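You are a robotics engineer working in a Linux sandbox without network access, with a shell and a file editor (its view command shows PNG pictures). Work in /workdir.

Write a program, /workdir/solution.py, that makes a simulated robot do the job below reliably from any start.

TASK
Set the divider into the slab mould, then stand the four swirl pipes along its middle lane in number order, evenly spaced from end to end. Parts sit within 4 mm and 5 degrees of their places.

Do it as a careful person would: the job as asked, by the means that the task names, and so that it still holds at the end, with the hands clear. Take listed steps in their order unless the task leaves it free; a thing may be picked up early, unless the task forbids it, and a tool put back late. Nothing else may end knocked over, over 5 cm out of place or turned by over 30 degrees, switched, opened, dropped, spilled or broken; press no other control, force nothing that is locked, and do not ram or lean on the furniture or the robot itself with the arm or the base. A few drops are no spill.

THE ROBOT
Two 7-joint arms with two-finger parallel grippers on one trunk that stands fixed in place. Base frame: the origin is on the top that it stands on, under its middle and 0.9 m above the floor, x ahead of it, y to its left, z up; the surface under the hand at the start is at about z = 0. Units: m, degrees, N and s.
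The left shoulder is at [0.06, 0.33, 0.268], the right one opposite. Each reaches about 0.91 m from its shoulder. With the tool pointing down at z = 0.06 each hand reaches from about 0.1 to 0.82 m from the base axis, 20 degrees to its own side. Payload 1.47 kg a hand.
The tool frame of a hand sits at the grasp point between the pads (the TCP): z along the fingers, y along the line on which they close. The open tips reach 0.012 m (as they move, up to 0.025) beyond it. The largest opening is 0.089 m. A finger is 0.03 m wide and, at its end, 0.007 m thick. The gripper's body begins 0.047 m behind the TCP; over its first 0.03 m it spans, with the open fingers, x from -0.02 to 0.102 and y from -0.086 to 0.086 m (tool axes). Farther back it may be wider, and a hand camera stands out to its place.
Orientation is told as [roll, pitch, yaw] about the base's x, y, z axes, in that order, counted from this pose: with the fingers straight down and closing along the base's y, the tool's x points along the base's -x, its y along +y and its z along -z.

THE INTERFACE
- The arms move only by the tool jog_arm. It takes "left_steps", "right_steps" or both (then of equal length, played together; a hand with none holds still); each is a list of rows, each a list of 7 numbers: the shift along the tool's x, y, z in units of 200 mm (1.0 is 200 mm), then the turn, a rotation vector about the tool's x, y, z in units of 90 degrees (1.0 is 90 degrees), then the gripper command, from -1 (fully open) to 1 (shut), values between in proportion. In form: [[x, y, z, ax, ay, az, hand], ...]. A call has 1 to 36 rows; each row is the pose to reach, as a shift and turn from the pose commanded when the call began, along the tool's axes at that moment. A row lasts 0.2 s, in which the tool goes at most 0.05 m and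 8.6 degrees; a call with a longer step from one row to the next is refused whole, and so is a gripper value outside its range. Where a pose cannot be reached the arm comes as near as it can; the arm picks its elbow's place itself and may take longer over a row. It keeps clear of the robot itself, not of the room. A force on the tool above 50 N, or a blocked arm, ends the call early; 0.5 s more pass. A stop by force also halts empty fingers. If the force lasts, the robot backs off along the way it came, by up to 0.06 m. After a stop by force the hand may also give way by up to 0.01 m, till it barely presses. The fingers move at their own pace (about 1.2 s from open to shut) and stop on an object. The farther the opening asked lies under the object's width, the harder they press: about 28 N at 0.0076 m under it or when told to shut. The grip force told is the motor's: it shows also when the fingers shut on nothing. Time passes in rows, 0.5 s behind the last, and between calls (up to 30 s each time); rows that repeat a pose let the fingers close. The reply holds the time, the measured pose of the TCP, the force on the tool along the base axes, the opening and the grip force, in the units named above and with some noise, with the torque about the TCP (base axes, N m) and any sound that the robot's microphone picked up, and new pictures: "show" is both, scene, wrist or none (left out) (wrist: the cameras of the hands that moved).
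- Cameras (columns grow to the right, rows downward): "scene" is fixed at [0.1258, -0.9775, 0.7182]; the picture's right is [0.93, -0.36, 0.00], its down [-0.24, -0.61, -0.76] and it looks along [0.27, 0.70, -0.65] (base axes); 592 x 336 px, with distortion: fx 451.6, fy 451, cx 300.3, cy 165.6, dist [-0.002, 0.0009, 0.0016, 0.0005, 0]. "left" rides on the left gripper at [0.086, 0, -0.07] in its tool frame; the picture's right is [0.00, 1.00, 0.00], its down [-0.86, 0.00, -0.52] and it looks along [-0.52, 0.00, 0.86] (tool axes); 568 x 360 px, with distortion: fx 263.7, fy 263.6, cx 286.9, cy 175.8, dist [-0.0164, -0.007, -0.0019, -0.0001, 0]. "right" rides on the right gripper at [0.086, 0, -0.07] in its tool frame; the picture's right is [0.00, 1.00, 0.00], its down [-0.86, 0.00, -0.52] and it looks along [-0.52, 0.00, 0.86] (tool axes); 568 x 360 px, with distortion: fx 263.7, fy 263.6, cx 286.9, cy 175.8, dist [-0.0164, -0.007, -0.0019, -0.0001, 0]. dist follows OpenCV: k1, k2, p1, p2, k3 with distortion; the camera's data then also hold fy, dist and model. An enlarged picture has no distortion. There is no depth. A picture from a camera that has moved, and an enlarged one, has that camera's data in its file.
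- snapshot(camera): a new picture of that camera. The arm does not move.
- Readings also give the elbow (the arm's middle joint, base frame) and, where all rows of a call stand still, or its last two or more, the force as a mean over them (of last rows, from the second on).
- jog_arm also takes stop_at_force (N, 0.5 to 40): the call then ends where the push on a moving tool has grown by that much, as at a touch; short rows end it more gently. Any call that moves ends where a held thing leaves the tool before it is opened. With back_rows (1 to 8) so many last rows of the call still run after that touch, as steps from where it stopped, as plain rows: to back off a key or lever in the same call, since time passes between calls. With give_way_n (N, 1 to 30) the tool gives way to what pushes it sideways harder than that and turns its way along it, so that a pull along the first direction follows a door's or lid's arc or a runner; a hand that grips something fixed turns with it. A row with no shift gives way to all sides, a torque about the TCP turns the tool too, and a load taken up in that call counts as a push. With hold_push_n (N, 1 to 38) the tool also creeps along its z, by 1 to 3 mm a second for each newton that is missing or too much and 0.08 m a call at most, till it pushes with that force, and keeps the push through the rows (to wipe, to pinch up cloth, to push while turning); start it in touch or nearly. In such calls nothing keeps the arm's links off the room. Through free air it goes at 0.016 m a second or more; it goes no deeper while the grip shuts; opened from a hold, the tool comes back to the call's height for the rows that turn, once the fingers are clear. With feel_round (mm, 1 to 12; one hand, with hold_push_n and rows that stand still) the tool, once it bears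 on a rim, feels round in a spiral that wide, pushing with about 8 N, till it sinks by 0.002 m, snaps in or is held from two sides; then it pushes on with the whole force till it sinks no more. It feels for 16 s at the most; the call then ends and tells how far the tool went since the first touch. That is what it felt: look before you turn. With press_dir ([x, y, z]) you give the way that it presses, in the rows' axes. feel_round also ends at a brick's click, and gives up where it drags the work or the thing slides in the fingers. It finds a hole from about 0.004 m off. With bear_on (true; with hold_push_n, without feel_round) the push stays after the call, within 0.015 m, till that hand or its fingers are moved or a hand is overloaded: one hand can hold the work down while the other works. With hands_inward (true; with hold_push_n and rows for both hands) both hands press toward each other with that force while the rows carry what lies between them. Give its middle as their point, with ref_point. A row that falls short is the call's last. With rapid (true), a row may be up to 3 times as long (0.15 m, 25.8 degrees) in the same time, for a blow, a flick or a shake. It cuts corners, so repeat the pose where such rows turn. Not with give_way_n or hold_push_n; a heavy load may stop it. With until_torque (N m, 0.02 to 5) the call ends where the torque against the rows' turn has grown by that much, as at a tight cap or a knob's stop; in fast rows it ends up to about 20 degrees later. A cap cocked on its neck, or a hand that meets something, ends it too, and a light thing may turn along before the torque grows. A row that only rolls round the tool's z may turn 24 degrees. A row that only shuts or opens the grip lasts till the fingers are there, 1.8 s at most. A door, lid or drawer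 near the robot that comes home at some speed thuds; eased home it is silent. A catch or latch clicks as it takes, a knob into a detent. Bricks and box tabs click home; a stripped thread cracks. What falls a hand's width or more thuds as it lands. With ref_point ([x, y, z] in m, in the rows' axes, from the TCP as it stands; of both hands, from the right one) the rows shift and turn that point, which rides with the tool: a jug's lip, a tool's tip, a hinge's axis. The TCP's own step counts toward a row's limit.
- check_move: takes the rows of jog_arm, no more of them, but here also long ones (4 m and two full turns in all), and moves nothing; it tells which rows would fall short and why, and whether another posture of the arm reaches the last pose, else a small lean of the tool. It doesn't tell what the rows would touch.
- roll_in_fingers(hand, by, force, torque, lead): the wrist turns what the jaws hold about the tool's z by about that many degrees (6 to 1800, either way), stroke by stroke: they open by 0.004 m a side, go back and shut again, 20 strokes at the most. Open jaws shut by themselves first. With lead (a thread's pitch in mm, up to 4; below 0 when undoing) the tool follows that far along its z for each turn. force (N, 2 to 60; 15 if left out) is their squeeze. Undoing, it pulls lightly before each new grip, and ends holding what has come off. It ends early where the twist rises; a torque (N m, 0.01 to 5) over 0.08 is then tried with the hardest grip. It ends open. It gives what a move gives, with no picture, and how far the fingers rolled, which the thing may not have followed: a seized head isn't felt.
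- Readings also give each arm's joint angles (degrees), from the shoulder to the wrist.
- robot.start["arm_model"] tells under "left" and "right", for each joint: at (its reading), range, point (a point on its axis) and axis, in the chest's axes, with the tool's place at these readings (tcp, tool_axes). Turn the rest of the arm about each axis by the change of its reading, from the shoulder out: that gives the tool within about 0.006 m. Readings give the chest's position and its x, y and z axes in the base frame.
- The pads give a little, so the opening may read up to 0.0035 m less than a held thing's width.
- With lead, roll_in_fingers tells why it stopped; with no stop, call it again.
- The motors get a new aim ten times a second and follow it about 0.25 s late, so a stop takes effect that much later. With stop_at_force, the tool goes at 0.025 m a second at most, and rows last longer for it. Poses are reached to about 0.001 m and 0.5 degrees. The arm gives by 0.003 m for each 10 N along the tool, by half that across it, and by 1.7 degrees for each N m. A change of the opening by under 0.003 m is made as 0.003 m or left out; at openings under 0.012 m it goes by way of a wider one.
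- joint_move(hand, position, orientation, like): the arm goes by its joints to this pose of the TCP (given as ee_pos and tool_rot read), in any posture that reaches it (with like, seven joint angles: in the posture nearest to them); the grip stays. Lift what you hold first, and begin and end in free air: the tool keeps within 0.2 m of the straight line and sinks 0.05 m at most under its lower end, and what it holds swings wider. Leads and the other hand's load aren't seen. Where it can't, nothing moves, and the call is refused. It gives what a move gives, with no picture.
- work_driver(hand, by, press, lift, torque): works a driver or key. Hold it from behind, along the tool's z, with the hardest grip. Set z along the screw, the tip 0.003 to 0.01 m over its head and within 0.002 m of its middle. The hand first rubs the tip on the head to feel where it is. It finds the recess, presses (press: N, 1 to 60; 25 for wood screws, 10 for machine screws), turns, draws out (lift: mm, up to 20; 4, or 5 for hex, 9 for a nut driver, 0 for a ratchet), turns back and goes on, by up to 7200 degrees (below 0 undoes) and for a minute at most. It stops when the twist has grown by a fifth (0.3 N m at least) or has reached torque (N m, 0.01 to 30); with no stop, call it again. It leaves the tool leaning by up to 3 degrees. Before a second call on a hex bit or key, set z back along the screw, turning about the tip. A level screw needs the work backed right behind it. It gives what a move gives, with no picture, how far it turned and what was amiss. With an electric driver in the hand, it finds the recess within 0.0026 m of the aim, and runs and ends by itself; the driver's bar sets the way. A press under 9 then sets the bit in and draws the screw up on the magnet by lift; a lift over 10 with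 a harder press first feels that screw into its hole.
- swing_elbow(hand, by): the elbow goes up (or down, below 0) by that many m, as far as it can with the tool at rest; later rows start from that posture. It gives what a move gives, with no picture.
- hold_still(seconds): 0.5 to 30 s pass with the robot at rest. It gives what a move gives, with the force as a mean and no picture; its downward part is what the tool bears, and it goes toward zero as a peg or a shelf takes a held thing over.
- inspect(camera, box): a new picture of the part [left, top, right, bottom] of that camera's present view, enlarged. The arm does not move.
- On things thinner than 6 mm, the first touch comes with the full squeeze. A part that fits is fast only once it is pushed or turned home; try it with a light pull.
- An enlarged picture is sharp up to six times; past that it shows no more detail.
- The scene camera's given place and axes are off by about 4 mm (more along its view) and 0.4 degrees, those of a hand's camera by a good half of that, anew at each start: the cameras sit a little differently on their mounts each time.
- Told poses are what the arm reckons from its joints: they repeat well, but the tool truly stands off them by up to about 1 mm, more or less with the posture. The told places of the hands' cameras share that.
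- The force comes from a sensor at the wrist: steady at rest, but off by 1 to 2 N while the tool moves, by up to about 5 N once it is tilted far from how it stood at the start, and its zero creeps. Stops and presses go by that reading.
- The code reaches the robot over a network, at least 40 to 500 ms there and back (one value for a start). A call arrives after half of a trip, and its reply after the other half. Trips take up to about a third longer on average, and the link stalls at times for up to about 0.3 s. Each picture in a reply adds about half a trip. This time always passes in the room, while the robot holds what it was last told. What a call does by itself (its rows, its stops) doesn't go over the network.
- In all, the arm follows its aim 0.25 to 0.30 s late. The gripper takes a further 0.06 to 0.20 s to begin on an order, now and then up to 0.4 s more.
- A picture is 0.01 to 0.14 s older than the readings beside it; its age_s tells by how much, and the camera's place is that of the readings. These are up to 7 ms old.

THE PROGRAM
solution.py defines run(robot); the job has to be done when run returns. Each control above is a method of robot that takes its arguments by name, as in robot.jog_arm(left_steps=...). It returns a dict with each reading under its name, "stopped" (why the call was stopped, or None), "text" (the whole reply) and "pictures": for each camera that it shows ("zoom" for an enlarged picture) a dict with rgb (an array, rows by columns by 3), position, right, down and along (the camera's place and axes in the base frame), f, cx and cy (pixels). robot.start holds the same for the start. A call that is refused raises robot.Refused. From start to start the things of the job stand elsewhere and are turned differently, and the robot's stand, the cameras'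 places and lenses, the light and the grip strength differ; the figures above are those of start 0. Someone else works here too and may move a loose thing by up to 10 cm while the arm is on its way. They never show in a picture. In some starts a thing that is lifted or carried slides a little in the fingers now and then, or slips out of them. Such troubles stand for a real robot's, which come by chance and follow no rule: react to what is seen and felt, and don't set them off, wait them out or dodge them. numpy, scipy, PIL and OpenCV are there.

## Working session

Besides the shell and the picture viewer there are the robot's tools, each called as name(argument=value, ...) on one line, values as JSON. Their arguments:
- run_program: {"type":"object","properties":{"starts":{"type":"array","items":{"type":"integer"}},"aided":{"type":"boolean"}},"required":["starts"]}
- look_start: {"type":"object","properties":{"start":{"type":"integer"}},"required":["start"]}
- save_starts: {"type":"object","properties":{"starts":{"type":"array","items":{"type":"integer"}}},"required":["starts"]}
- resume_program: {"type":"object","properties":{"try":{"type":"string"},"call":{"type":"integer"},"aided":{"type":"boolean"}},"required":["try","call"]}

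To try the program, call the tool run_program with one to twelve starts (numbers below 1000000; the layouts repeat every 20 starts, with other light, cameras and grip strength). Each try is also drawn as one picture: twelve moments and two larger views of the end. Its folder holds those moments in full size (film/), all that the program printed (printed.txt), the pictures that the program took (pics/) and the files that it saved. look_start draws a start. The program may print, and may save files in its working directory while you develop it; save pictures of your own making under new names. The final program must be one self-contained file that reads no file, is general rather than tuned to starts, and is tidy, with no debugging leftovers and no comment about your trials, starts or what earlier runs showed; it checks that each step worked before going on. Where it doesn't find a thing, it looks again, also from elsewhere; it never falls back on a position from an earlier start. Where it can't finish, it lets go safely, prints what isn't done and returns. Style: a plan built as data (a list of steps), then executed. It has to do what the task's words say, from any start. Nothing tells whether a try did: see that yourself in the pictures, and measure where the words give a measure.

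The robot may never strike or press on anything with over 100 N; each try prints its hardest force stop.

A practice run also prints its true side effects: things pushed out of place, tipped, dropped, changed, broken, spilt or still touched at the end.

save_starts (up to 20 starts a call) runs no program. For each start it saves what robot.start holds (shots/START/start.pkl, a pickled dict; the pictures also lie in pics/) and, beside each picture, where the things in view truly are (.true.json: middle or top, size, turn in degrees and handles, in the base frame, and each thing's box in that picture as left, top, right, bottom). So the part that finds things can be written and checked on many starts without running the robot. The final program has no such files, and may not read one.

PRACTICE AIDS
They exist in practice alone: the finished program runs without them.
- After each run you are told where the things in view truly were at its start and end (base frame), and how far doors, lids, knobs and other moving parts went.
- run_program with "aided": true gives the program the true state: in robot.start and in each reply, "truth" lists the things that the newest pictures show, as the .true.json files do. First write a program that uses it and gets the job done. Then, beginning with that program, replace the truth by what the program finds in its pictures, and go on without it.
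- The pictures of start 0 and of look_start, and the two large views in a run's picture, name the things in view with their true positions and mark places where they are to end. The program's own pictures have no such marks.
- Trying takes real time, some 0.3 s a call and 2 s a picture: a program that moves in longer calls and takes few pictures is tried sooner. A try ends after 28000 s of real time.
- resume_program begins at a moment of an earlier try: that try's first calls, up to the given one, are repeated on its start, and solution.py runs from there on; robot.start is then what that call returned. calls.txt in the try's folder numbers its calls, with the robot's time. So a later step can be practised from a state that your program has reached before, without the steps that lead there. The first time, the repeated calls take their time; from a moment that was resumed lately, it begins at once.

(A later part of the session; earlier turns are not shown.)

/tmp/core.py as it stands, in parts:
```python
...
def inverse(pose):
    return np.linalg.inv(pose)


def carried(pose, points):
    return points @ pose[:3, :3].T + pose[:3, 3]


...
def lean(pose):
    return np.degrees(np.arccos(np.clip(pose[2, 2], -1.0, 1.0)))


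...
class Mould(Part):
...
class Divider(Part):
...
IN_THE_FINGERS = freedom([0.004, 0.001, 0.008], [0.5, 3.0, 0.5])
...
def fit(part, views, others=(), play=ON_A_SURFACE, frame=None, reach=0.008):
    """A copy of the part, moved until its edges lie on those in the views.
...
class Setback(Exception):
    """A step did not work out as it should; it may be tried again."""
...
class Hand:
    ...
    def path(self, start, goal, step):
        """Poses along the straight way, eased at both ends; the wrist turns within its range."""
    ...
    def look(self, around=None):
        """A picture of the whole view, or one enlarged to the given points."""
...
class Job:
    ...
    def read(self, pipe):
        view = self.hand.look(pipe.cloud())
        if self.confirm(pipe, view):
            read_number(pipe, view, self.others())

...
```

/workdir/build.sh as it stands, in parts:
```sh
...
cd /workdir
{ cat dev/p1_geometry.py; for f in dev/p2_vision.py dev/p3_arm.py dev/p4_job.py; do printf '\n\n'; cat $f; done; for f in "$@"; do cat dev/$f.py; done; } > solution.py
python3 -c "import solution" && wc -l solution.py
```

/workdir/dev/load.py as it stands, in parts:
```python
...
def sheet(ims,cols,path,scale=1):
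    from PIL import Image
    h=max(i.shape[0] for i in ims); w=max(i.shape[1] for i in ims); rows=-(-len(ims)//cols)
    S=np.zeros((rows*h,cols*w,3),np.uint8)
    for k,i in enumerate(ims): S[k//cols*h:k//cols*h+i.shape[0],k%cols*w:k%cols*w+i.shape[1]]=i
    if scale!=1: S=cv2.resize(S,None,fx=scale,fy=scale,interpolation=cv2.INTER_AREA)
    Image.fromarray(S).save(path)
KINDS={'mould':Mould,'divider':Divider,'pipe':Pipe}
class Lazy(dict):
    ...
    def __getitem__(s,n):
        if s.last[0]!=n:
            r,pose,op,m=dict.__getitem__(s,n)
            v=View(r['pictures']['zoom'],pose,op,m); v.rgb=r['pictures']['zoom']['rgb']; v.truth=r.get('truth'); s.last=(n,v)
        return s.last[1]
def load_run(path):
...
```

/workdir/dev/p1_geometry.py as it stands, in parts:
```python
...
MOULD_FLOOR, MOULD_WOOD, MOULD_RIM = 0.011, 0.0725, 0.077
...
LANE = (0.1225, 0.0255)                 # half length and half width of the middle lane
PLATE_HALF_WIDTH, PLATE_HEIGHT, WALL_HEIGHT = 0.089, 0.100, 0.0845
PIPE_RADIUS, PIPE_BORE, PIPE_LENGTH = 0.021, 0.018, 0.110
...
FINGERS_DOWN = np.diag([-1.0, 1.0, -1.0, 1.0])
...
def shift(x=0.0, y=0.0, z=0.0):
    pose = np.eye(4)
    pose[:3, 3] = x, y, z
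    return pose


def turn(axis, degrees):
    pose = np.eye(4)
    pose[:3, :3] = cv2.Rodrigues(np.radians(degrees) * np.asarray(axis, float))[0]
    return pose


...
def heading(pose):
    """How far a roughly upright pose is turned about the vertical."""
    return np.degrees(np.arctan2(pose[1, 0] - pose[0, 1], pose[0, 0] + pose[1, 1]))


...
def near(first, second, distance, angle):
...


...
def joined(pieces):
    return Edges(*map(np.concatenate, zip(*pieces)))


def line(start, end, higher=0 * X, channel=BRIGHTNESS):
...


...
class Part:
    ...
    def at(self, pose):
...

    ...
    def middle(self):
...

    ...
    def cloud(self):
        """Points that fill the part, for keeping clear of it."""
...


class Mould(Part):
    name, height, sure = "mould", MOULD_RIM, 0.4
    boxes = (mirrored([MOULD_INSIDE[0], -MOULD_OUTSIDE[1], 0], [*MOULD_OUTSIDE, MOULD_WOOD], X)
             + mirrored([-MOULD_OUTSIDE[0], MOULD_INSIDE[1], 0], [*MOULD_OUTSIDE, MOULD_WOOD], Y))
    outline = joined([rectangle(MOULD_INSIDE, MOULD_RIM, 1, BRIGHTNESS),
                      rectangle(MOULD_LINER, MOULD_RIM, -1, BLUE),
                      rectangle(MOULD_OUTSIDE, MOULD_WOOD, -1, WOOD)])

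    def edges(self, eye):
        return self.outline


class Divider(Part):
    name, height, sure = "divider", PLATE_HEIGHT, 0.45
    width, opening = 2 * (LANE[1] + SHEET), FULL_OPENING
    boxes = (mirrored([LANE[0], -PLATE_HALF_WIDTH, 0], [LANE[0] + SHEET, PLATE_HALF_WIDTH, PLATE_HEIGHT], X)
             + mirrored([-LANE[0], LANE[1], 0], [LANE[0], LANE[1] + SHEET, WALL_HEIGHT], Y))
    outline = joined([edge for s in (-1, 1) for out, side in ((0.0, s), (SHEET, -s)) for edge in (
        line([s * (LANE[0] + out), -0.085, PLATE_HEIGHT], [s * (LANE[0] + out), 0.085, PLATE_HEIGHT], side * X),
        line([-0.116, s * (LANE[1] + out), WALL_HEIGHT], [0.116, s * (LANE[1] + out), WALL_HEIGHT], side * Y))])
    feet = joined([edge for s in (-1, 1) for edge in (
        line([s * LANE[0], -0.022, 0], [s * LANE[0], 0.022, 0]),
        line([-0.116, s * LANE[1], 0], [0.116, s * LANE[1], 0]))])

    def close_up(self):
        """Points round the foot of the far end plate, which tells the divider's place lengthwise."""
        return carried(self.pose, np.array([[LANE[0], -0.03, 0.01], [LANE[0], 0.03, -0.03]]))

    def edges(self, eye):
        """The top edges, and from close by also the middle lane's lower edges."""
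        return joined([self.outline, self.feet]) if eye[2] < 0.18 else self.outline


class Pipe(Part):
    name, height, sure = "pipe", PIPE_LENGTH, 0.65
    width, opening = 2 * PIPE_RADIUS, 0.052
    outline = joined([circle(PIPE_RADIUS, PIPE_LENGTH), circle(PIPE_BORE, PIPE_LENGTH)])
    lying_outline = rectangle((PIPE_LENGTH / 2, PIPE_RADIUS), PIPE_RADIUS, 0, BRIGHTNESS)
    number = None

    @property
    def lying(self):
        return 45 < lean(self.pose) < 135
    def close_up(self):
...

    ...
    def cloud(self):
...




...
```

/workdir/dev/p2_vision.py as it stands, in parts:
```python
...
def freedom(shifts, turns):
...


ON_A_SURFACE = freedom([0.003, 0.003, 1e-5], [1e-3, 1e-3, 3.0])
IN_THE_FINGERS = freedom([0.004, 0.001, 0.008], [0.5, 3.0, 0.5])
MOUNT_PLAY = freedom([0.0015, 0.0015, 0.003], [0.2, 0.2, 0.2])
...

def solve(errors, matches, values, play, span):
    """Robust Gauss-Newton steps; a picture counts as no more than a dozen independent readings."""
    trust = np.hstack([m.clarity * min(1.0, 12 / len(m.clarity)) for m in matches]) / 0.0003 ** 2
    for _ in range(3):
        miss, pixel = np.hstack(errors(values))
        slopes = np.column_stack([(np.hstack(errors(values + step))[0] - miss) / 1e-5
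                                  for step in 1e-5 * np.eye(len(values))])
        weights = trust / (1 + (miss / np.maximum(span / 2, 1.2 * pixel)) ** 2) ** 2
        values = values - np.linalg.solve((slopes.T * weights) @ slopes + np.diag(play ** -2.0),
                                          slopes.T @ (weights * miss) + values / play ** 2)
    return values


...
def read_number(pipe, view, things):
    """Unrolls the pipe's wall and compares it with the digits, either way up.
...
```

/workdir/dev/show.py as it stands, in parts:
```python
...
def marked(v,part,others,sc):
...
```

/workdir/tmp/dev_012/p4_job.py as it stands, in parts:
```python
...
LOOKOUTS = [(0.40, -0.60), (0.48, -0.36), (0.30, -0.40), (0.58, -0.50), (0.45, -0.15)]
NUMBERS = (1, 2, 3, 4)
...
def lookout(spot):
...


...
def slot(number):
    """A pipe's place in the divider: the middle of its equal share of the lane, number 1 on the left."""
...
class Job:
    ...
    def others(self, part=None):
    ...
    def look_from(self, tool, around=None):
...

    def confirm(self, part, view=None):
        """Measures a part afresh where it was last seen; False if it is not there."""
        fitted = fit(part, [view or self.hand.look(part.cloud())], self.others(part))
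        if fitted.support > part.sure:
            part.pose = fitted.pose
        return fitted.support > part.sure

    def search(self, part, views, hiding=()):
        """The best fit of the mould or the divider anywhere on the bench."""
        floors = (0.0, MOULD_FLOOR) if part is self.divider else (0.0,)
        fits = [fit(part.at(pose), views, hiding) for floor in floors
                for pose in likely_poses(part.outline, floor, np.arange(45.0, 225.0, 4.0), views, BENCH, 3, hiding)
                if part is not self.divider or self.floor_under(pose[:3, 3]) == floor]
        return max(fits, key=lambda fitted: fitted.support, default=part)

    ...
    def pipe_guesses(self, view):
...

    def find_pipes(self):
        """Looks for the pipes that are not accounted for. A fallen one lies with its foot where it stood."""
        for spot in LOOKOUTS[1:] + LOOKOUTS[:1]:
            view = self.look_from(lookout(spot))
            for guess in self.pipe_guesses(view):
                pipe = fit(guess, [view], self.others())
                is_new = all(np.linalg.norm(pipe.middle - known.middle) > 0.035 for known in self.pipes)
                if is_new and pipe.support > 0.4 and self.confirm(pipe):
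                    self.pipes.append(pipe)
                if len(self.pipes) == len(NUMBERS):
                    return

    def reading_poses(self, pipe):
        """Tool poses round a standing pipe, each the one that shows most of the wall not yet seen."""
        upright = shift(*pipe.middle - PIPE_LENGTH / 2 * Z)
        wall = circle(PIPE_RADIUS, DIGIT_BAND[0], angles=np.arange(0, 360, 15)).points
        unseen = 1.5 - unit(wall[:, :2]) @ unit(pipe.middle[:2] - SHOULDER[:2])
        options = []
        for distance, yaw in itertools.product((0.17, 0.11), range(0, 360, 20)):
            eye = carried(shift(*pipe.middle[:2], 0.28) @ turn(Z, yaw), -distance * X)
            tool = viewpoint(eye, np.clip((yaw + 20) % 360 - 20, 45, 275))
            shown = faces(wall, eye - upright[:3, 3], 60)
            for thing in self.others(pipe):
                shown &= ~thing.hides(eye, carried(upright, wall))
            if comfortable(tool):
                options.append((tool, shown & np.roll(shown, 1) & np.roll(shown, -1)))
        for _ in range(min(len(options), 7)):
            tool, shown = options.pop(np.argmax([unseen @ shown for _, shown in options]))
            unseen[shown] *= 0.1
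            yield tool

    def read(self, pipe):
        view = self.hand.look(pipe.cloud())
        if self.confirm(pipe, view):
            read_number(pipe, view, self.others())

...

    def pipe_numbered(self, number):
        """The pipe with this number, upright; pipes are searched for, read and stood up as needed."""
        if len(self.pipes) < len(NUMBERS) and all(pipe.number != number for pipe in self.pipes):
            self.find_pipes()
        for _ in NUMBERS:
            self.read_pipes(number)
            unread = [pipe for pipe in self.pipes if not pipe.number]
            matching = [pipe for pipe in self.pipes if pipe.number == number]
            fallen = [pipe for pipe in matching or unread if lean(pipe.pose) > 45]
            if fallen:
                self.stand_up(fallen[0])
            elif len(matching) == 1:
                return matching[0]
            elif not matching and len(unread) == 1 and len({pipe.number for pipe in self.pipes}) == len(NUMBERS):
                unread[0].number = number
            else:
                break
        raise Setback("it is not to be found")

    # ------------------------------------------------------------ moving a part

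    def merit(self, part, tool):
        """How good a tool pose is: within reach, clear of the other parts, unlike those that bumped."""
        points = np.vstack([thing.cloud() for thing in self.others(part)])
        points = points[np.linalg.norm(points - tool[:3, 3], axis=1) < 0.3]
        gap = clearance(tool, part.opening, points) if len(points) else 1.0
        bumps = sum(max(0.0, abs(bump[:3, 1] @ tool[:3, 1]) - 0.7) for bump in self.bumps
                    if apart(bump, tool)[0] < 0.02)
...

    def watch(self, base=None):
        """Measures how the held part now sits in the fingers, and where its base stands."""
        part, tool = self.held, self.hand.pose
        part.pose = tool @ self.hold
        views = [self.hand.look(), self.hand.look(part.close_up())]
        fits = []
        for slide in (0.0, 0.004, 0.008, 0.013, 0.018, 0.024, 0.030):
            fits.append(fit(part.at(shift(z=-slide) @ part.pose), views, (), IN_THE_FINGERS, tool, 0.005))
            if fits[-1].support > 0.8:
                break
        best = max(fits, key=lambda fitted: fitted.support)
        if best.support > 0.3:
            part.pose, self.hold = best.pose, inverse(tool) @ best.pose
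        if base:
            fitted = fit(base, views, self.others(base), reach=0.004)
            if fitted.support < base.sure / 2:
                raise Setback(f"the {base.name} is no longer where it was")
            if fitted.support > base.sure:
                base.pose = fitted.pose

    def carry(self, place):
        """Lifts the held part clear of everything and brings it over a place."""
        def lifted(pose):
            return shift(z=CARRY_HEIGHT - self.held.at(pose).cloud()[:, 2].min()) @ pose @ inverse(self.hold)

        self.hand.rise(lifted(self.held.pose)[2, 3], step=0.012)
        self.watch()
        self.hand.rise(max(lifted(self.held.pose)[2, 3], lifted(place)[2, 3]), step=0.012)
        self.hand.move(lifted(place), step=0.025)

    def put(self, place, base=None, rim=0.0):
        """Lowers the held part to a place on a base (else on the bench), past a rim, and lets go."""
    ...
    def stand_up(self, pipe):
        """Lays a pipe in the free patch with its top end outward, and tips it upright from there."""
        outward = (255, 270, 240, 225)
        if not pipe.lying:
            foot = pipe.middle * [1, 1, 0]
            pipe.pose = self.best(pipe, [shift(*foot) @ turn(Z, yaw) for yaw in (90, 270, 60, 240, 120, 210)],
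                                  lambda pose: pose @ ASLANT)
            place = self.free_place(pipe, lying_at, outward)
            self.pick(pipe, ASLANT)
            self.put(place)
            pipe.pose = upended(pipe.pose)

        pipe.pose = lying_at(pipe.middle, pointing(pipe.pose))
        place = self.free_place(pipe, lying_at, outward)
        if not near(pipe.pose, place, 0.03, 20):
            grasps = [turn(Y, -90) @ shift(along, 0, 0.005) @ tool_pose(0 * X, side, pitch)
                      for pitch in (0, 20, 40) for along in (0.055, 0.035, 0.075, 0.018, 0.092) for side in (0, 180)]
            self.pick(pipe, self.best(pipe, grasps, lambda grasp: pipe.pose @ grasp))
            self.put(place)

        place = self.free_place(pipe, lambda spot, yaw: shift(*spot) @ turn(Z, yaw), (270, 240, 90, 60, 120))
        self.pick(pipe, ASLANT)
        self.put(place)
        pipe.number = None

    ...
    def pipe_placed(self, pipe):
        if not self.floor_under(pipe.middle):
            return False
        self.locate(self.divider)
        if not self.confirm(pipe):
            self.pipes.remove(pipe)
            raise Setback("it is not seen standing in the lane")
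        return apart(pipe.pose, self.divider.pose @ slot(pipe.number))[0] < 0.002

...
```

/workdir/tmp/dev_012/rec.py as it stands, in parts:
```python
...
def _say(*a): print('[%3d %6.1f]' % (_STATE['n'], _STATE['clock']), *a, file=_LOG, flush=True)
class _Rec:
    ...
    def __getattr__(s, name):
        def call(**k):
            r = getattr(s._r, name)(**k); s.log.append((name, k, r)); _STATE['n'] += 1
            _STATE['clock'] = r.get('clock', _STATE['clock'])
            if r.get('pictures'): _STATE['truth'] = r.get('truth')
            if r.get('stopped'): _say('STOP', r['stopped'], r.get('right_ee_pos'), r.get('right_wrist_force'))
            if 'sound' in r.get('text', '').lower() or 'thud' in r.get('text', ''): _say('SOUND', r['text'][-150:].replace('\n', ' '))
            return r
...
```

View /workdir/tmp/a.png

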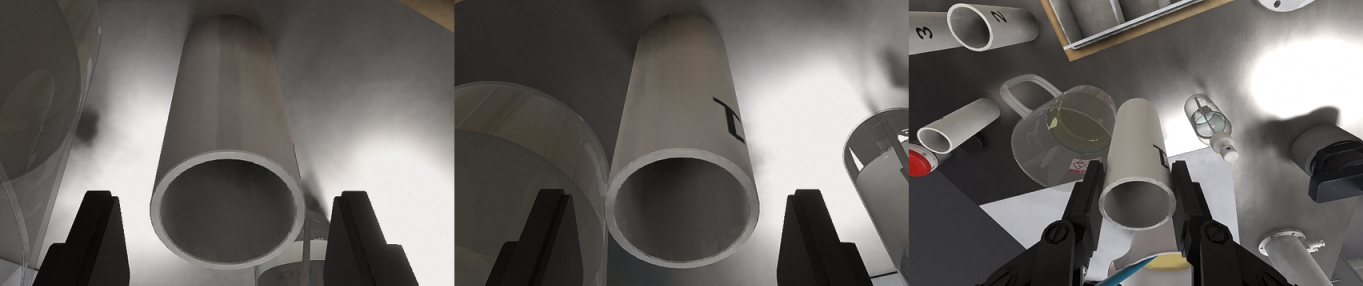

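```bash
cd /workdir && python3 - <<'EOF'
p='dev/p1_geometry.py'; s=open(p).read()
s=s.replace('"mould", MOULD_RIM, 0.4','"mould", MOULD_RIM, 0.45').replace('"divider", PLATE_HEIGHT, 0.45','"divider", PLATE_HEIGHT, 0.55').replace('"pipe", PIPE_LENGTH, 0.65','"pipe", PIPE_LENGTH, 0.7')
open(p,'w').write(s)
EOF
cat > dev/ev2.py <<'EOF'
"""replay the in-hand fits"""
from load import *
import collections, glob, multiprocessing as mp
NAMES={'mould':'slab mould','divider':'mould divider','pipe':'swirl pipe'}
def one(path):
    s,log,fits,V=load_run(path); out=[]; done=set(); known=[]
    for f in fits:
        n,who,name,p0,p1,sup,oth,mount=f
        if not who.startswith('watch') or n in done or n>260: continue
        done.add(n); grp=[g for g in fits if g[0]==n]
        views=[V[n-1],V[n]]; T=views[0].truth or ()
        c=[t for t in T if t['name']==NAMES[name]]; part=KINDS[name](p0)
        base=[g for g in fits if g[0]<=n and g[2]=='mould' and g[5]>0.6][-1:]+[g for g in fits if g[0]<=n and g[2]=='divider' and g[5]>0.6 and name=='pipe'][-1:]
        oth=[KINDS[g[2]](g[4]) for g in base]
        fs=[]
        for slide in (0.0, 0.004, 0.008, 0.013, 0.018, 0.024, 0.030):
            fs.append(fit(part.at(shift(z=-slide) @ part.pose), views, oth, IN_THE_FINGERS, views[0].tool, 0.005))
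        err=lambda g: min([np.linalg.norm(g.middle-t['centre']) for t in c],default=1)
        level='low' if part.middle[2]<0.09 else who[6:]
        b=max(fs,key=lambda g:g.support)
        out.append((path[14:],n,name,level,err(part),err(b),b.support,max([g.support for g in fs if err(g)>0.004],default=0)))
        if len(grp)>1 and grp[-1][2]!=name:
            g=grp[-1]; b=fit(KINDS[g[2]](g[3]),views,[KINDS[k](p) for k,p in g[6]],reach=0.004); c=[t for t in T if t['name']==NAMES[g[2]]]
            out.append((path[14:],n,g[2],'base',0,err(b),b.support,0))
    return out
if __name__=='__main__':
    R=sum(mp.Pool(2).map(one,[p for a in sys.argv[1:] for p in sorted(glob.glob('runs/'+a+'*'))]),[])
    G=collections.defaultdict(list)
    for r in R: G[r[2],r[3]].append(r)
    for k,rs in sorted(G.items()):
        print(*k,len(rs),'err',np.percentile([r[5]*1000 for r in rs],[50,90,100]).round(1),'sup',np.percentile([r[6] for r in rs],[0,5,50]).round(2),'false sup',np.percentile([r[7] for r in rs],[50,95,100]).round(2))
        print('    worst',[(r[0],r[1],round(r[4]*1000),round(r[5]*1000),round(r[6],2)) for r in sorted(rs,key=lambda r:r[6])[:4]])
EOF
time timeout 550 python3 dev/ev2.py 012 2>&1 | sed 's/np.float64//g'
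```

```text
divider base 173 err [0.9 2.2 2.9] sup [0.39 0.43 0.57] false sup [0. 0. 0.]
    worst [('1', 227, 0, 1, (0.39)), ('5', 172, 0, 1, (0.4)), ('5', 188, 0, 1, (0.4)), ('5', 182, 0, 1, (0.42))]
divider carry 12 err [1.4 2.3 4.6] sup [0.81 0.83 0.88] false sup [0.51 0.71 0.85]
    worst [('6', 30, 1, 2, (0.81)), ('8', 44, 1, 0, (0.85)), ('3', 30, 3, 5, (0.85)), ('5', 30, 1, 2, (0.86))]
divider line_up 37 err [ 2.1 11.8 14.4] sup [0.79 0.85 0.9 ] false sup [0.88 0.91 0.93]
    worst [('1', 50, 2, 7, (0.79)), ('10', 40, 1, 4, (0.84)), ('10', 50, 1, 6, (0.86)), ('2', 34, 1, 2, (0.86))]
divider low 16 err [1.4 2.3 3.2] sup [0.75 0.8  0.86] false sup [0.27 0.58 0.6 ]
    worst [('7', 60, 3, 3, (0.75)), ('7', 37, 2, 2, (0.82)), ('5', 40, 2, 2, (0.83)), ('10', 60, 1, 1, (0.84))]
mould base 32 err [1.4 2.4 3. ] sup [0.75 0.77 0.87] false sup [0. 0. 0.]
    worst [('3', 34, 0, 3, (0.75)), ('1', 47, 0, 1, (0.75)), ('3', 37, 0, 3, (0.79)), ('6', 34, 0, 2, (0.8))]
pipe carry 49 err [1.  1.9 3.7] sup [0.68 0.74 0.89] false sup [0.26 0.33 0.57]
    worst [('11', 202, 1, 1, (0.68)), ('10', 179, 0, 0, (0.69)), ('5', 152, 0, 1, (0.73)), ('1', 207, 1, 1, (0.76))]
pipe line_up 175 err [29.6 35.9 62. ] sup [0.2  0.21 0.28] false sup [0.25 0.3  0.63]
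    worst [('5', 233, 24, 32, (0.2)), ('9', 233, 30, 33, (0.2)), ('1', 249, 28, 33, (0.2)), ('4', 258, 32, 38, (0.2))]
pipe low 128 err [12.7 35.4 43.3] sup [0.22 0.23 0.55] false sup [0.27 0.32 0.37]
    worst [('5', 165, 17, 43, (0.22)), ('10', 214, 25, 30, (0.22)), ('10', 230, 23, 22, (0.22)), ('8', 175, 12, 26, (0.22))]
real	1m6.836s
user	1m53.489s
sys	0m2.792s
```

```bash
cd /workdir && python3 - <<'EOF'
p='dev/ev2.py'; s=open(p).read()
s=s.replace("        oth=[KINDS[g[2]](g[4]) for g in base]\n","        oth=[KINDS[g[2]](g[4]) for g in base]\n        if min([np.linalg.norm(part.middle-t['centre']) for t in c],default=1)>0.009 and n>150: break\n")
s=s.replace("b=max(fs,key=lambda g:g.support)","b=max(fs,key=lambda g:g.support-15*np.hypot(*(g.middle-part.middle)[:2]))")
open(p,'w').write(s)
EOF
time timeout 550 python3 dev/ev2.py 012 2>&1 | sed 's/np.float64//g'
```

```text
divider base 78 err [1.  1.9 2.9] sup [0.65 0.76 0.9 ] false sup [0. 0. 0.]
    worst [('6', 135, 0, 1, (0.65)), ('8', 144, 0, 1, (0.66)), ('7', 146, 0, 1, (0.67)), ('3', 80, 0, 2, (0.75))]
divider carry 12 err [1.4 2.2 4.6] sup [0.81 0.83 0.88] false sup [0.51 0.71 0.85]
    worst [('6', 30, 1, 2, (0.81)), ('8', 44, 1, 0, (0.85)), ('3', 30, 3, 5, (0.85)), ('5', 30, 1, 2, (0.86))]
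divider line_up 37 err [1.6 3.6 7.3] sup [0.79 0.85 0.89] false sup [0.88 0.91 0.93]
    worst [('1', 50, 2, 7, (0.79)), ('10', 40, 1, 4, (0.84)), ('10', 50, 1, 6, (0.86)), ('2', 34, 1, 2, (0.86))]
divider low 16 err [1.4 2.3 3.2] sup [0.75 0.8  0.86] false sup [0.27 0.58 0.6 ]
    worst [('7', 60, 3, 3, (0.75)), ('7', 37, 2, 2, (0.82)), ('5', 40, 2, 2, (0.83)), ('10', 60, 1, 1, (0.84))]
mould base 32 err [1.4 2.4 3. ] sup [0.75 0.77 0.87] false sup [0. 0. 0.]
    worst [('3', 34, 0, 3, (0.75)), ('1', 47, 0, 1, (0.75)), ('3', 37, 0, 3, (0.79)), ('6', 34, 0, 2, (0.8))]
pipe carry 47 err [1.  1.8 3.7] sup [0.68 0.74 0.9 ] false sup [0.26 0.33 0.57]
    worst [('11', 202, 1, 1, (0.68)), ('10', 179, 0, 0, (0.69)), ('5', 152, 0, 1, (0.73)), ('1', 207, 1, 1, (0.76))]
pipe line_up 78 err [1.1 2.1 3.4] sup [0.64 0.7  0.85] false sup [0.26 0.34 0.63]
    worst [('5', 156, 2, 2, (0.64)), ('11', 155, 1, 1, (0.66)), ('11', 158, 1, 1, (0.66)), ('6', 160, 1, 1, (0.67))]
pipe low 60 err [1.1 2.2 3.2] sup [0.74 0.81 0.92] false sup [0.26 0.29 0.31]
    worst [('8', 122, 0, 0, (0.74)), ('6', 113, 2, 2, (0.76)), ('4', 135, 1, 2, (0.77)), ('8', 119, 3, 0, (0.81))]
real	0m34.605s
user	1m0.825s
sys	0m1.779s
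```

```bash
cd /workdir && cat > dev/t9.py <<'EOF'
from show import *
ims=[]
for r,n in (('012_start1',50),('012_start10',50),('012_start3',30)):
    s,log,fits,V=load_run('runs/'+r); f=[g for g in fits if g[0]==n][0]; views=[V[n-1],V[n]]
    part=Divider(f[3]); t=[t for t in views[0].truth if t['name']=='mould divider'][0]
    oth=[Mould([g for g in fits if g[0]<=n and g[2]=='mould' and g[5]>0.6][-1][4])]
    print(r,n,'logged',np.round((Divider(f[4]).middle-t['centre'])*1000,1),round(f[5],2))
    fs=[]
    for slide in (0.0, 0.004, 0.008, 0.013, 0.018):
        g=fit(part.at(shift(z=-slide) @ part.pose), views, oth, IN_THE_FINGERS, views[0].tool, 0.005); fs.append(g)
        print('  ',slide,np.round((g.middle-t['centre'])*1000,1),round(g.support,2),round(lean(g.pose),1))
    if len(ims)<4: ims+=[marked(v,fs[0],oth,1.2) for v in views]
sheet(ims,2,'tmp/a.png')
EOF
python3 dev/t9.py
```

```text
012_start1 50 logged [-0.5 -7.3  0.5] 0.8
   0.0 [-0.5 -7.3  0.5] 0.79 3.6
   0.004 [ -0.5 -11.2   0.2] 0.59 3.5
   0.008 [ -0.6 -19.6  -0.4] 0.27 3.1
   0.013 [ -0.6 -26.7  -0.9] 0.35 2.7
   0.018 [ 0.4 -7.5 -4.9] 0.3 2.0
012_start10 50 logged [-0.1 -5.5  0.3] 0.96
   0.0 [-0.1 -5.6  0.3] 0.86 3.5
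   0.004 [ -0.2 -13.6  -0.3] 0.29 3.3
   0.008 [ -0.2 -19.8  -0.7] 0.28 3.0
   0.013 [ -0.2 -21.6  -0.8] 0.36 2.9
   0.018 [ -0.3 -26.1  -1.2] 0.28 1.7
012_start3 30 logged [-1.1 -4.5 -0. ] 0.93
   0.0 [-1.1 -4.5 -0. ] 0.85 0.5
   0.004 [-1.1 -4.5 -0. ] 0.85 0.5
   0.008 [-0.9 -6.3 -1.2] 0.35 0.8
   0.013 [-0.1 -2.3 -4.8] 0.4 3.3
   0.018 [  1.6  -2.8 -19.7] 0.29 1.7
```

View /workdir/tmp/a.png

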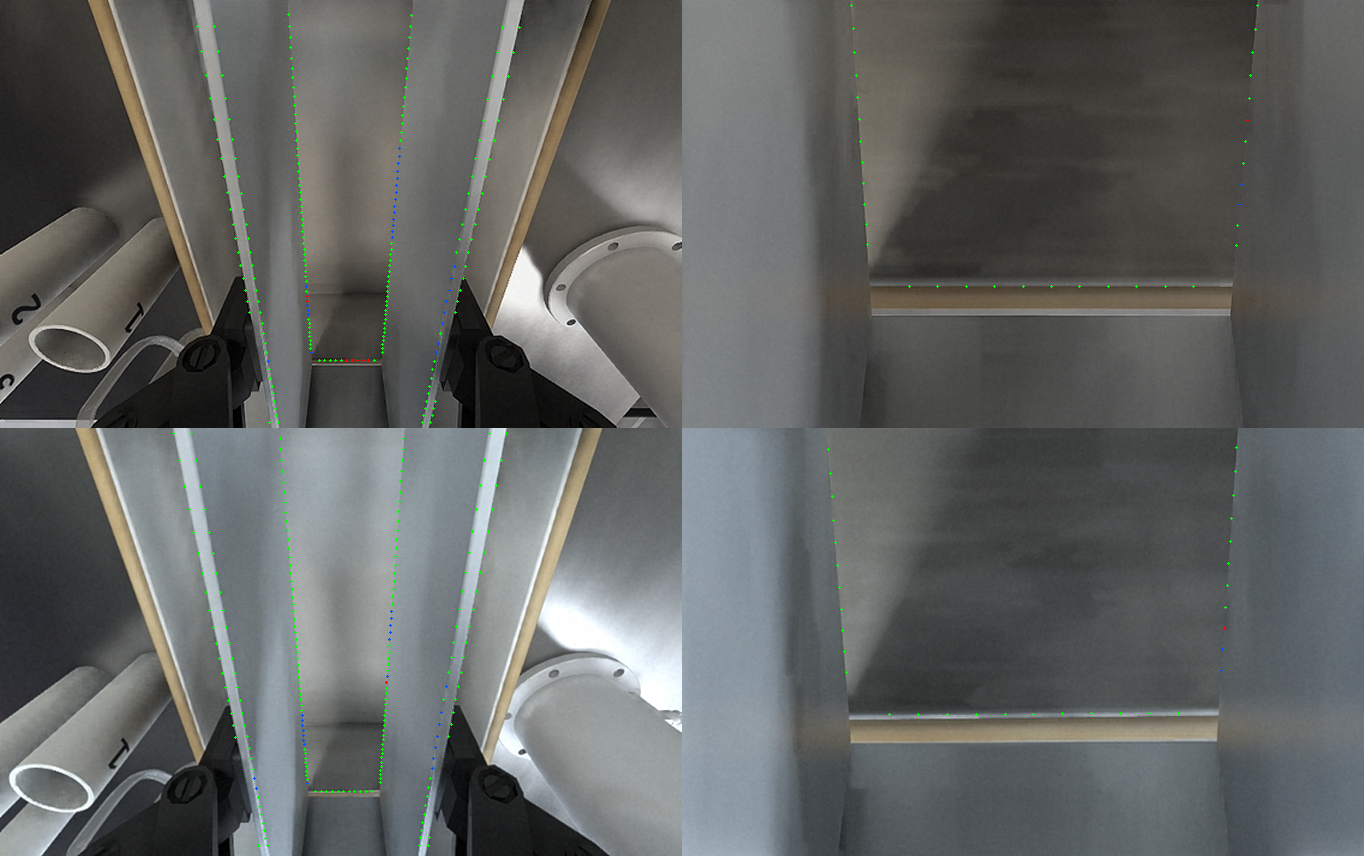

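```bash
cd /workdir && cat > dev/t10.py <<'EOF'
from load import *
import glob
NAMES={'mould':'slab mould','divider':'mould divider','pipe':'swirl pipe'}
for path in sorted(glob.glob('runs/01[12]*')):
    s,log,fits,V=load_run(path); done=set(); seq=[]
    for f in fits:
        n,who,name=f[:3]
        if not who.startswith('watch') or n in done: continue
        done.add(n); r,pose,_,_=dict.__getitem__(V,n-1)
        c=[t for t in r.get('truth') or () if t['name']==NAMES[name]]
        if not c: continue
        t=min(c,key=lambda t:np.linalg.norm(np.array(t['centre'])-pose[:3,3]))
        rel=carried(inverse(pose),np.array(t['centre']))*1000
        if 'carry' in who: seq.append([name,n])
        if name=='divider' or len(seq[-1])<4: seq[-1].append((*np.round(rel[[0,2]]).astype(int).tolist(),t['tilt']))
    print(path[5:],[q for q in seq if q[0]=='divider' or any(abs(a[0])>1 or abs(a[1]-57)>2 for a in q[2:])][:5])
EOF
python3 dev/t10.py | sed "s/'//g" | cut -c1-330
```

```text
011_start0 [[divider, 30, (-1, 18, 0), (-2, 18, 0), (-2, 18, 0), (-3, 18, 0)]]
012_start1 [[divider, 30, (0, 18, 0), (-1, 17, 0), (-1, 18, 0), (-1, 17, 1), (0, 18, 0), (-1, 18, 0), (-1, 18, 3), (0, 17, 0), (0, 18, 1), (0, 18, 1), (0, 17, 1)], [pipe, 322, (-1, 57, 0), (-1, 65, 0)], [pipe, 512, (-1, 57, 0), (-2, 62, 0)]]
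012_start10 [[divider, 30, (1, 18, 0), (2, 19, 0), (2, 17, 0), (1, 18, 2), (1, 18, 0), (1, 18, 0), (1, 17, 3), (1, 18, 0), (1, 18, 1), (2, 18, 1)]]
012_start11 [[divider, 30, (-1, 18, 0), (-1, 17, 0), (0, 18, 0)], [pipe, 119, (1, 56, 0), (2, 56, 0)], [pipe, 751, (-1, 63, 0), (-1, 62, 0)]]
012_start19 [[divider, 30, (0, 52, 0), (1, 52, 0), (0, 51, 0), (0, 51, 0)], [pipe, 137, (0, 60, 0), (0, 60, 0)]]
012_start2 [[divider, 30, (-1, 18, 0), (-1, 18, 0), (-1, 18, 0), (-2, 18, 0)], [pipe, 112, (-2, 57, 0), (-2, 58, 0)], [pipe, 373, (-1, 57, 0), (-2, 57, 0)], [pipe, 773, (-2, 57, 1), (-1, 65, 0)]]
012_start3 [[divider, 30, (-3, 18, 0), (-3, 18, 0), (-3, 19, 0), (-3, 18, 0)], [pipe, 76, (-2, 56, 0), (-2, 56, 0)], [pipe, 101, (-2, 57, 1), (-2, 56, 0)], [pipe, 129, (-2, 57, 1), (-3, 57, 0)], [pipe, 154, (-4, 57, 1), (-4, 57, 0)]]
012_start4 [[divider, 30, (0, 18, 0), (0, 25, 0), (-1, 25, 0), (0, 25, 0)], [pipe, 125, (-1, 57, 0), (-1, 62, 1)], [pipe, 313, (-2, 57, 0), (-2, 58, 1)], [pipe, 446, (-1, 62, 0), (-1, 66, 1)]]
012_start5 [[divider, 30, (-1, 18, 0), (-1, 18, 0), (0, 19, 0), (0, 18, 1)]]
012_start6 [[divider, 30, (-1, 17, 0), (-1, 17, 0), (-2, 19, 0), (-1, 18, 0)], [pipe, 106, (-2, 57, 0), (-2, 57, 0)], [pipe, 128, (-2, 57, 0), (-1, 57, 0)], [pipe, 153, (1, 57, 0), (2, 57, 1)]]
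012_start7 [[divider, 30, (0, 19, 0), (0, 18, 0), (0, 18, 0), (0, 18, 0), (0, 19, 0), (1, 18, 3), (0, 19, 1), (1, 19, 1), (0, 19, 1), (0, 19, 0)]]
012_start8 [[divider, 44, (0, 17, 0), (0, 24, 0), (1, 25, 0), (0, 24, 0)], [pipe, 137, (-1, 57, 0), (0, 61, 0)]]
012_start9 [[divider, 44, (0, 44, 0), (-1, 44, 0), (0, 45, 0)], [pipe, 79, (0, 57, 0), (0, 61, 0)], [pipe, 135, (1, 62, 0), (0, 61, 0)]]
```

```bash
cd /workdir && for d in runs/012_start*; do echo -n "${d#runs/012_start}: "; awk '/let_go/{exit} /fit (confirm|watch<line_up mould)/{print}' $d/trace.txt | head -5 | sed -E 's/.*fit ([a-z_<]+) ([a-z]+) .*err \[ *([-0-9.]+) +([-0-9.]+) .*yaw ([-0-9.]+)/\2 \3 \4 (\5)|/' | tr '\n' ' '; echo; done
```

```text
1: mould -0.6 -0.2 (-0.1)| divider -0.2 0.2 (-0.0)| divider 0. -0. (-0.0)| divider 0.1 0.1 (-0.0)| mould -0.5 0.9 (-0.1)| 
10: mould -0.2 1.4 (-0.0)| divider -0. 0.9 (0.0)| divider -0.4 0.7 (-0.0)| divider -0.4 0.8 (0.0)| mould -0. 1.8 (-0.0)| 
11: mould -0.5 -0.2 (-0.1)| divider -0.6 -0.5 (-0.1)| divider -0.6 -0.6 (-0.1)| divider -0.7 -0.6 (-0.0)| mould -0.8 0.4 (-0.1)| 
19: mould 0.5 0.2 (-0.1)| divider 0.3 -0.3 (-0.0)| divider 0.1 -0.1 (-0.0)| divider 0.2 -0.3 (-0.0)| mould 0.7 0.3 (-0.1)| 
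2: mould -1.1 -0.4 (-0.1)| divider -0.6 -1.3 (-0.0)| divider -0.3 -1.8 (-0.0)| divider -0.5 -1.3 (0.0)| mould -0.3 -0.9 (-0.1)| 
3: mould -1.2 -2.4 (-0.0)| divider -1.3 -2.3 (0.0)| divider -1.2 -3.1 (0.1)| divider -1.1 -3.2 (0.2)| mould -1.4 -2.7 (-0.1)| 
4: mould -0.7 -0.1 (-0.2)| divider -0.7 0.1 (-0.1)| divider -0.6 -0.6 (-0.1)| divider -0.6 -0.3 (-0.0)| mould -0.6 0.6 (-0.1)| 
5: mould -0.1 -0.5 (-0.1)| divider 0.3 -0.9 (-0.0)| divider -0.1 -0.6 (0.0)| divider 0. -0.7 (0.0)| mould 0.4 -0. (-0.1)| 
6: mould -1.4 -0.6 (-0.2)| divider -1.1 -0.1 (-0.2)| divider -1.1 -0.7 (-0.1)| divider -1. -1.1 (-0.1)| mould -1.5 -0.1 (-0.3)| 
7: mould -1.3 0.5 (-0.1)| divider -1. 0.2 (-0.0)| divider -1.1 0.4 (-0.1)| divider -1.5 0.3 (-0.0)| mould -1.3 1.3 (-0.1)| 
8: mould 0.7 0.4 (-0.0)| divider 0.5 0.1 (-0.0)| divider 0.2 -0.6 (-0.0)| divider 0.2 0.1 (0.1)| 
9: mould 0.4 0.6 (-0.0)| divider 0.1 0.4 (-0.0)| divider -0. -0.1 (-0.1)| divider -0.2 0.4 (-0.0)| 
```

```bash
cd /workdir && python3 - <<'EOF'
p='dev/p1_geometry.py'; s=open(p).read()
a=s.index("    feet = joined([edge for s in"); b=s.index("    def edges(self, eye):\n        \"\"\"The top edges")
s=s[:a]+"    feet = joined([line([-0.116, s * LANE[1], 0], [0.116, s * LANE[1], 0]) for s in (-1, 1)])\n\n"+s[b:]
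s=s.replace("""    def close_up(self):
        return self.cloud()

""","")
open(p,'w').write(s)
p='dev/p2_vision.py'; s=open(p).read()
s=s.replace("IN_THE_FINGERS = freedom([0.004, 0.001, 0.008], [0.5, 3.0, 0.5])","IN_THE_FINGERS = freedom([0.001, 0.001, 0.008], [0.5, 2.0, 0.5])")
open(p,'w').write(s)
p='dev/p4_job.py'; s=open(p).read()
a=s.index("    def confirm(self"); b=s.index("    def search(self")
s=s[:a]+'''    def confirm(self, part, *views):
        """Measures a part afresh where it was last seen; False if it is not there."""
        views = views or [self.hand.look(part.cloud())]
        fitted = fit(part, views, self.others(part))
        if not near(fitted.pose, part.pose, 0.002, 2.0):
            fitted = fit(fitted, views, self.others(part))
        if fitted.support > part.sure:
            part.pose = fitted.pose
        return fitted.support > part.sure

'''+s[b:]
a=s.index("    def find_pipes(self"); b=s.index("    def reading_poses(self")
s=s[:a]+'''    def find_pipes(self):
        """Looks for the pipes that are not accounted for; each has to show from two places."""
        for spot in LOOKOUTS[1:] + LOOKOUTS[:1]:
            view, found = self.look_from(lookout(spot)), []
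            for guess in self.pipe_guesses(view):
                pipe = fit(guess, [view], self.others())
                is_new = all(np.linalg.norm(pipe.middle - known.middle) > 0.035 for known in self.pipes + found)
                if is_new and pipe.support > pipe.sure / 2 and self.confirm(pipe):
                    found.append(pipe)
                if len(self.pipes + found) == len(NUMBERS):
                    break
            for pipe in found:
                tool = next(self.reading_poses(pipe), lookout(pipe.middle))
                if self.read(pipe, self.look_from(tool, pipe.cloud())):
                    self.pipes.append(pipe)
            if len(self.pipes) == len(NUMBERS):
                return

'''+s[b:]
a=s.index("    def read(self"); b=s.index("    def pipe_numbered(self")
s=s[:a]+'''    def read(self, pipe, view):
        """Measures a pipe in a view and reads its number if that shows; False if it is not there."""
        is_there = self.confirm(pipe, view)
        if is_there:
            read_number(pipe, view, self.others(pipe))
        return is_there

    def read_pipes(self, wanted):
        """Walks round the unread pipes until the wanted number is found."""
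        for pipe in self.pipes:
            for tool in self.reading_poses(pipe) if not pipe.lying else ():
                if pipe.number or any(known.number == wanted for known in self.pipes):
                    break
                self.read(pipe, self.look_from(tool, pipe.cloud()))

'''+s[b:]
a=s.index("    def watch(self"); b=s.index("    def carry(self")
s=s[:a]+'''    def watch(self, base=None):
        """Measures how far the held part has slid in the fingers, and where its base stands."""
        part, tool = self.held, self.hand.pose
        part.pose = tool @ self.hold
        views = [self.hand.look(), self.hand.look(part.cloud())]
        pads = shift(*tool[:3, 3]) @ turn(Z, heading(tool @ FINGERS_DOWN))
        best = part.at(part.pose)
        best.support = 0.75 * part.sure
        for slide in np.arange(0.0, 0.045, 0.004):
            fitted = fit(part.at(shift(z=-slide) @ part.pose), views, self.others(part), IN_THE_FINGERS, pads, 0.005)
            best = max(best, fitted, key=lambda each: each.support)
            if best.support > 0.8:
                break
        part.pose, self.hold = best.pose, inverse(tool) @ best.pose
        if base and not self.confirm(base, *views):
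            raise Setback(f"the {base.name} is no longer where it was")

'''+s[b:]
s=s.replace("slot(pipe.number))[0] < 0.002","slot(pipe.number))[0] < 0.0025")
open(p,'w').write(s)
p='dev/ev2.py'; s=open(p).read()
s=s.replace("IN_THE_FINGERS, views[0].tool, 0.005","IN_THE_FINGERS, shift(*views[0].tool[:3,3])@turn(Z,heading(views[0].tool@FINGERS_DOWN)), 0.005").replace("g.support-15*np.hypot(*(g.middle-part.middle)[:2])","g.support").replace(",reach=0.004","")
s=s.replace("views=[V[n-1],V[n]];","views=[V[n-1],V[n] if name=='pipe' else V[n-1]];")
open(p,'w').write(s)
EOF
grep -n "read_number(pipe, view" dev/*.py; timeout 550 python3 dev/ev2.py 012 2>&1 | sed 's/np.float64//g'
```

```text
dev/p2_vision.py:195:def read_number(pipe, view, things):
dev/p4_job.py:173:            read_number(pipe, view, self.others(pipe))
dev/rec.py:44:def read_number(pipe, view, things):
divider base 78 err [1.  1.9 2.9] sup [0.09 0.74 0.9 ] false sup [0. 0. 0.]
    worst [('4', 129, 0, 1, (0.09)), ('6', 135, 0, 1, (0.66)), ('8', 144, 0, 1, (0.66)), ('7', 146, 0, 1, (0.67))]
divider carry 12 err [1.2 2.2 3.6] sup [0.84 0.85 0.89] false sup [0.27 0.4  0.43]
    worst [('3', 30, 3, 4, (0.84)), ('5', 30, 1, 1, (0.85)), ('8', 44, 1, 0, (0.87)), ('7', 30, 1, 2, (0.87))]
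divider line_up 37 err [1.7 4.1 6.6] sup [0.84 0.85 0.89] false sup [0.23 0.89 0.9 ]
    worst [('10', 40, 1, 1, (0.84)), ('2', 37, 2, 2, (0.85)), ('2', 34, 1, 2, (0.85)), ('1', 50, 2, 1, (0.85))]
divider low 16 err [1.5 2.8 3.1] sup [0.8  0.81 0.85] false sup [0.31 0.41 0.54]
    worst [('5', 40, 2, 2, (0.8)), ('7', 37, 2, 2, (0.82)), ('10', 60, 1, 1, (0.82)), ('1', 60, 1, 1, (0.83))]
mould base 32 err [1.3 2.1 3.3] sup [0.64 0.65 0.85] false sup [0. 0. 0.]
    worst [('7', 57, 0, 2, (0.64)), ('7', 51, 0, 2, (0.64)), ('7', 34, 0, 2, (0.66)), ('8', 48, 0, 1, (0.7))]
pipe carry 47 err [1.  1.8 3.7] sup [0.69 0.75 0.89] false sup [0.26 0.31 0.34]
    worst [('10', 179, 0, 0, (0.69)), ('11', 202, 1, 1, (0.69)), ('5', 152, 0, 1, (0.73)), ('1', 207, 1, 1, (0.77))]
pipe line_up 78 err [1.1 2.1 3.4] sup [0.65 0.71 0.85] false sup [0.26 0.28 0.3 ]
    worst [('5', 156, 2, 2, (0.65)), ('6', 160, 1, 1, (0.66)), ('11', 155, 1, 1, (0.69)), ('11', 158, 1, 1, (0.71))]
pipe low 60 err [1.1 2.2 3.2] sup [0.75 0.81 0.92] false sup [0.25 0.29 0.3 ]
    worst [('8', 122, 0, 0, (0.75)), ('6', 113, 2, 2, (0.76)), ('4', 135, 1, 2, (0.77)), ('2', 119, 1, 1, (0.81))]
```

```bash
cd /workdir && python3 - <<'EOF'
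p='dev/p4_job.py'; s=open(p).read()
a=s.index("        fitted = fit(part, views, self.others(part))\n        if not near"); b=s.index("        if fitted.support > part.sure:\n            part.pose = fitted.pose\n        return")
s=s[:a]+'''        others = self.others(part)
        fitted = fit(part, views, others, reach=0.003)
        if fitted.support < 0.8:
            fitted = max(fitted, fit(fit(part, views, others), views, others, reach=0.003), key=support_of)
'''+s[b:]
s=s.replace("key=lambda each: each.support","key=support_of").replace("key=lambda fitted: fitted.support","key=support_of")
a=s.index("    def find_pipes(self"); b=s.index("    def reading_poses(self")
s=s[:a]+'''    def find_pipes(self):
        """Looks for the pipes that are not accounted for, and reads their numbers."""
        for spot in LOOKOUTS[1:] + LOOKOUTS[:1]:
            if len(self.pipes) == len(NUMBERS):
                break
            view, known = self.look_from(lookout(spot)), len(self.pipes)
            for guess in self.pipe_guesses(view):
                pipe = fit(guess, [view], self.others())
                is_new = all(np.linalg.norm(pipe.middle - other.middle) > 0.035 for other in self.pipes)
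                if is_new and pipe.support > pipe.sure / 2 and self.confirm(pipe):
                    self.pipes.append(pipe)
                if len(self.pipes) == len(NUMBERS):
                    break
            for pipe in self.pipes[known:]:
                if not self.walk_round(pipe):
                    self.pipes.remove(pipe)

'''+s[b:]
a=s.index("    def read(self"); b=s.index("    # ------------------------------------------------------------ moving a part")
s=s[:a]+'''    def walk_round(self, pipe):
        """Looks at a pipe from one side after another till its number shows; False if no pipe is there."""
        is_there = False
        for count, tool in enumerate(self.reading_poses(pipe), 1):
            view = self.look_from(tool, pipe.cloud())
            if self.confirm(pipe, view):
                is_there = True
                read_number(pipe, view, self.others(pipe))
            if pipe.number or count >= 3 and (pipe.lying or not is_there):
                break
        return is_there

    def pipe_numbered(self, number):
        """The pipe with this number, upright; pipes are searched for and stood up as needed."""
        for _ in range(2 * len(NUMBERS)):
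            if all(pipe.number != number for pipe in self.pipes):
                self.find_pipes()
            matching = [pipe for pipe in self.pipes if pipe.number == number]
            unread = [pipe for pipe in self.pipes if not pipe.number]
            fallen = [pipe for pipe in matching or unread if lean(pipe.pose) > 45]
            if fallen:
                self.stand_up(fallen[0])
            elif len(matching) == 1:
                return matching[0]
            elif not matching and len({pipe.number for pipe in self.pipes}) == len(NUMBERS):
                unread[0].number = number
            else:
                break
        raise Setback("it is not to be found")

'''+s[b:]
s=s.replace("""        self.put(place)
        pipe.number = None
""","""        self.put(place)
        self.pipes.remove(pipe)
""")
open(p,'w').write(s)
p='dev/p2_vision.py'; s=open(p).read()
s=s.replace("def solve(errors","def support_of(part):\n    return part.support\n\n\ndef solve(errors")
open(p,'w').write(s)
p='dev/rec.py'; s=open(p).read()
s=s.replace("r.get('stopped'): _say('STOP', r['stopped'],","r.get('stopped'): _say('STOP', r['stopped'][:70],")
open(p,'w').write(s)
EOF
./build.sh rec; rm -f trace.txt; rm -f runs/00[1-6]*/log.pkl; python3 -c "import ast;ast.parse(open('solution.py').read())"
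```

```text
1145 solution.py
```

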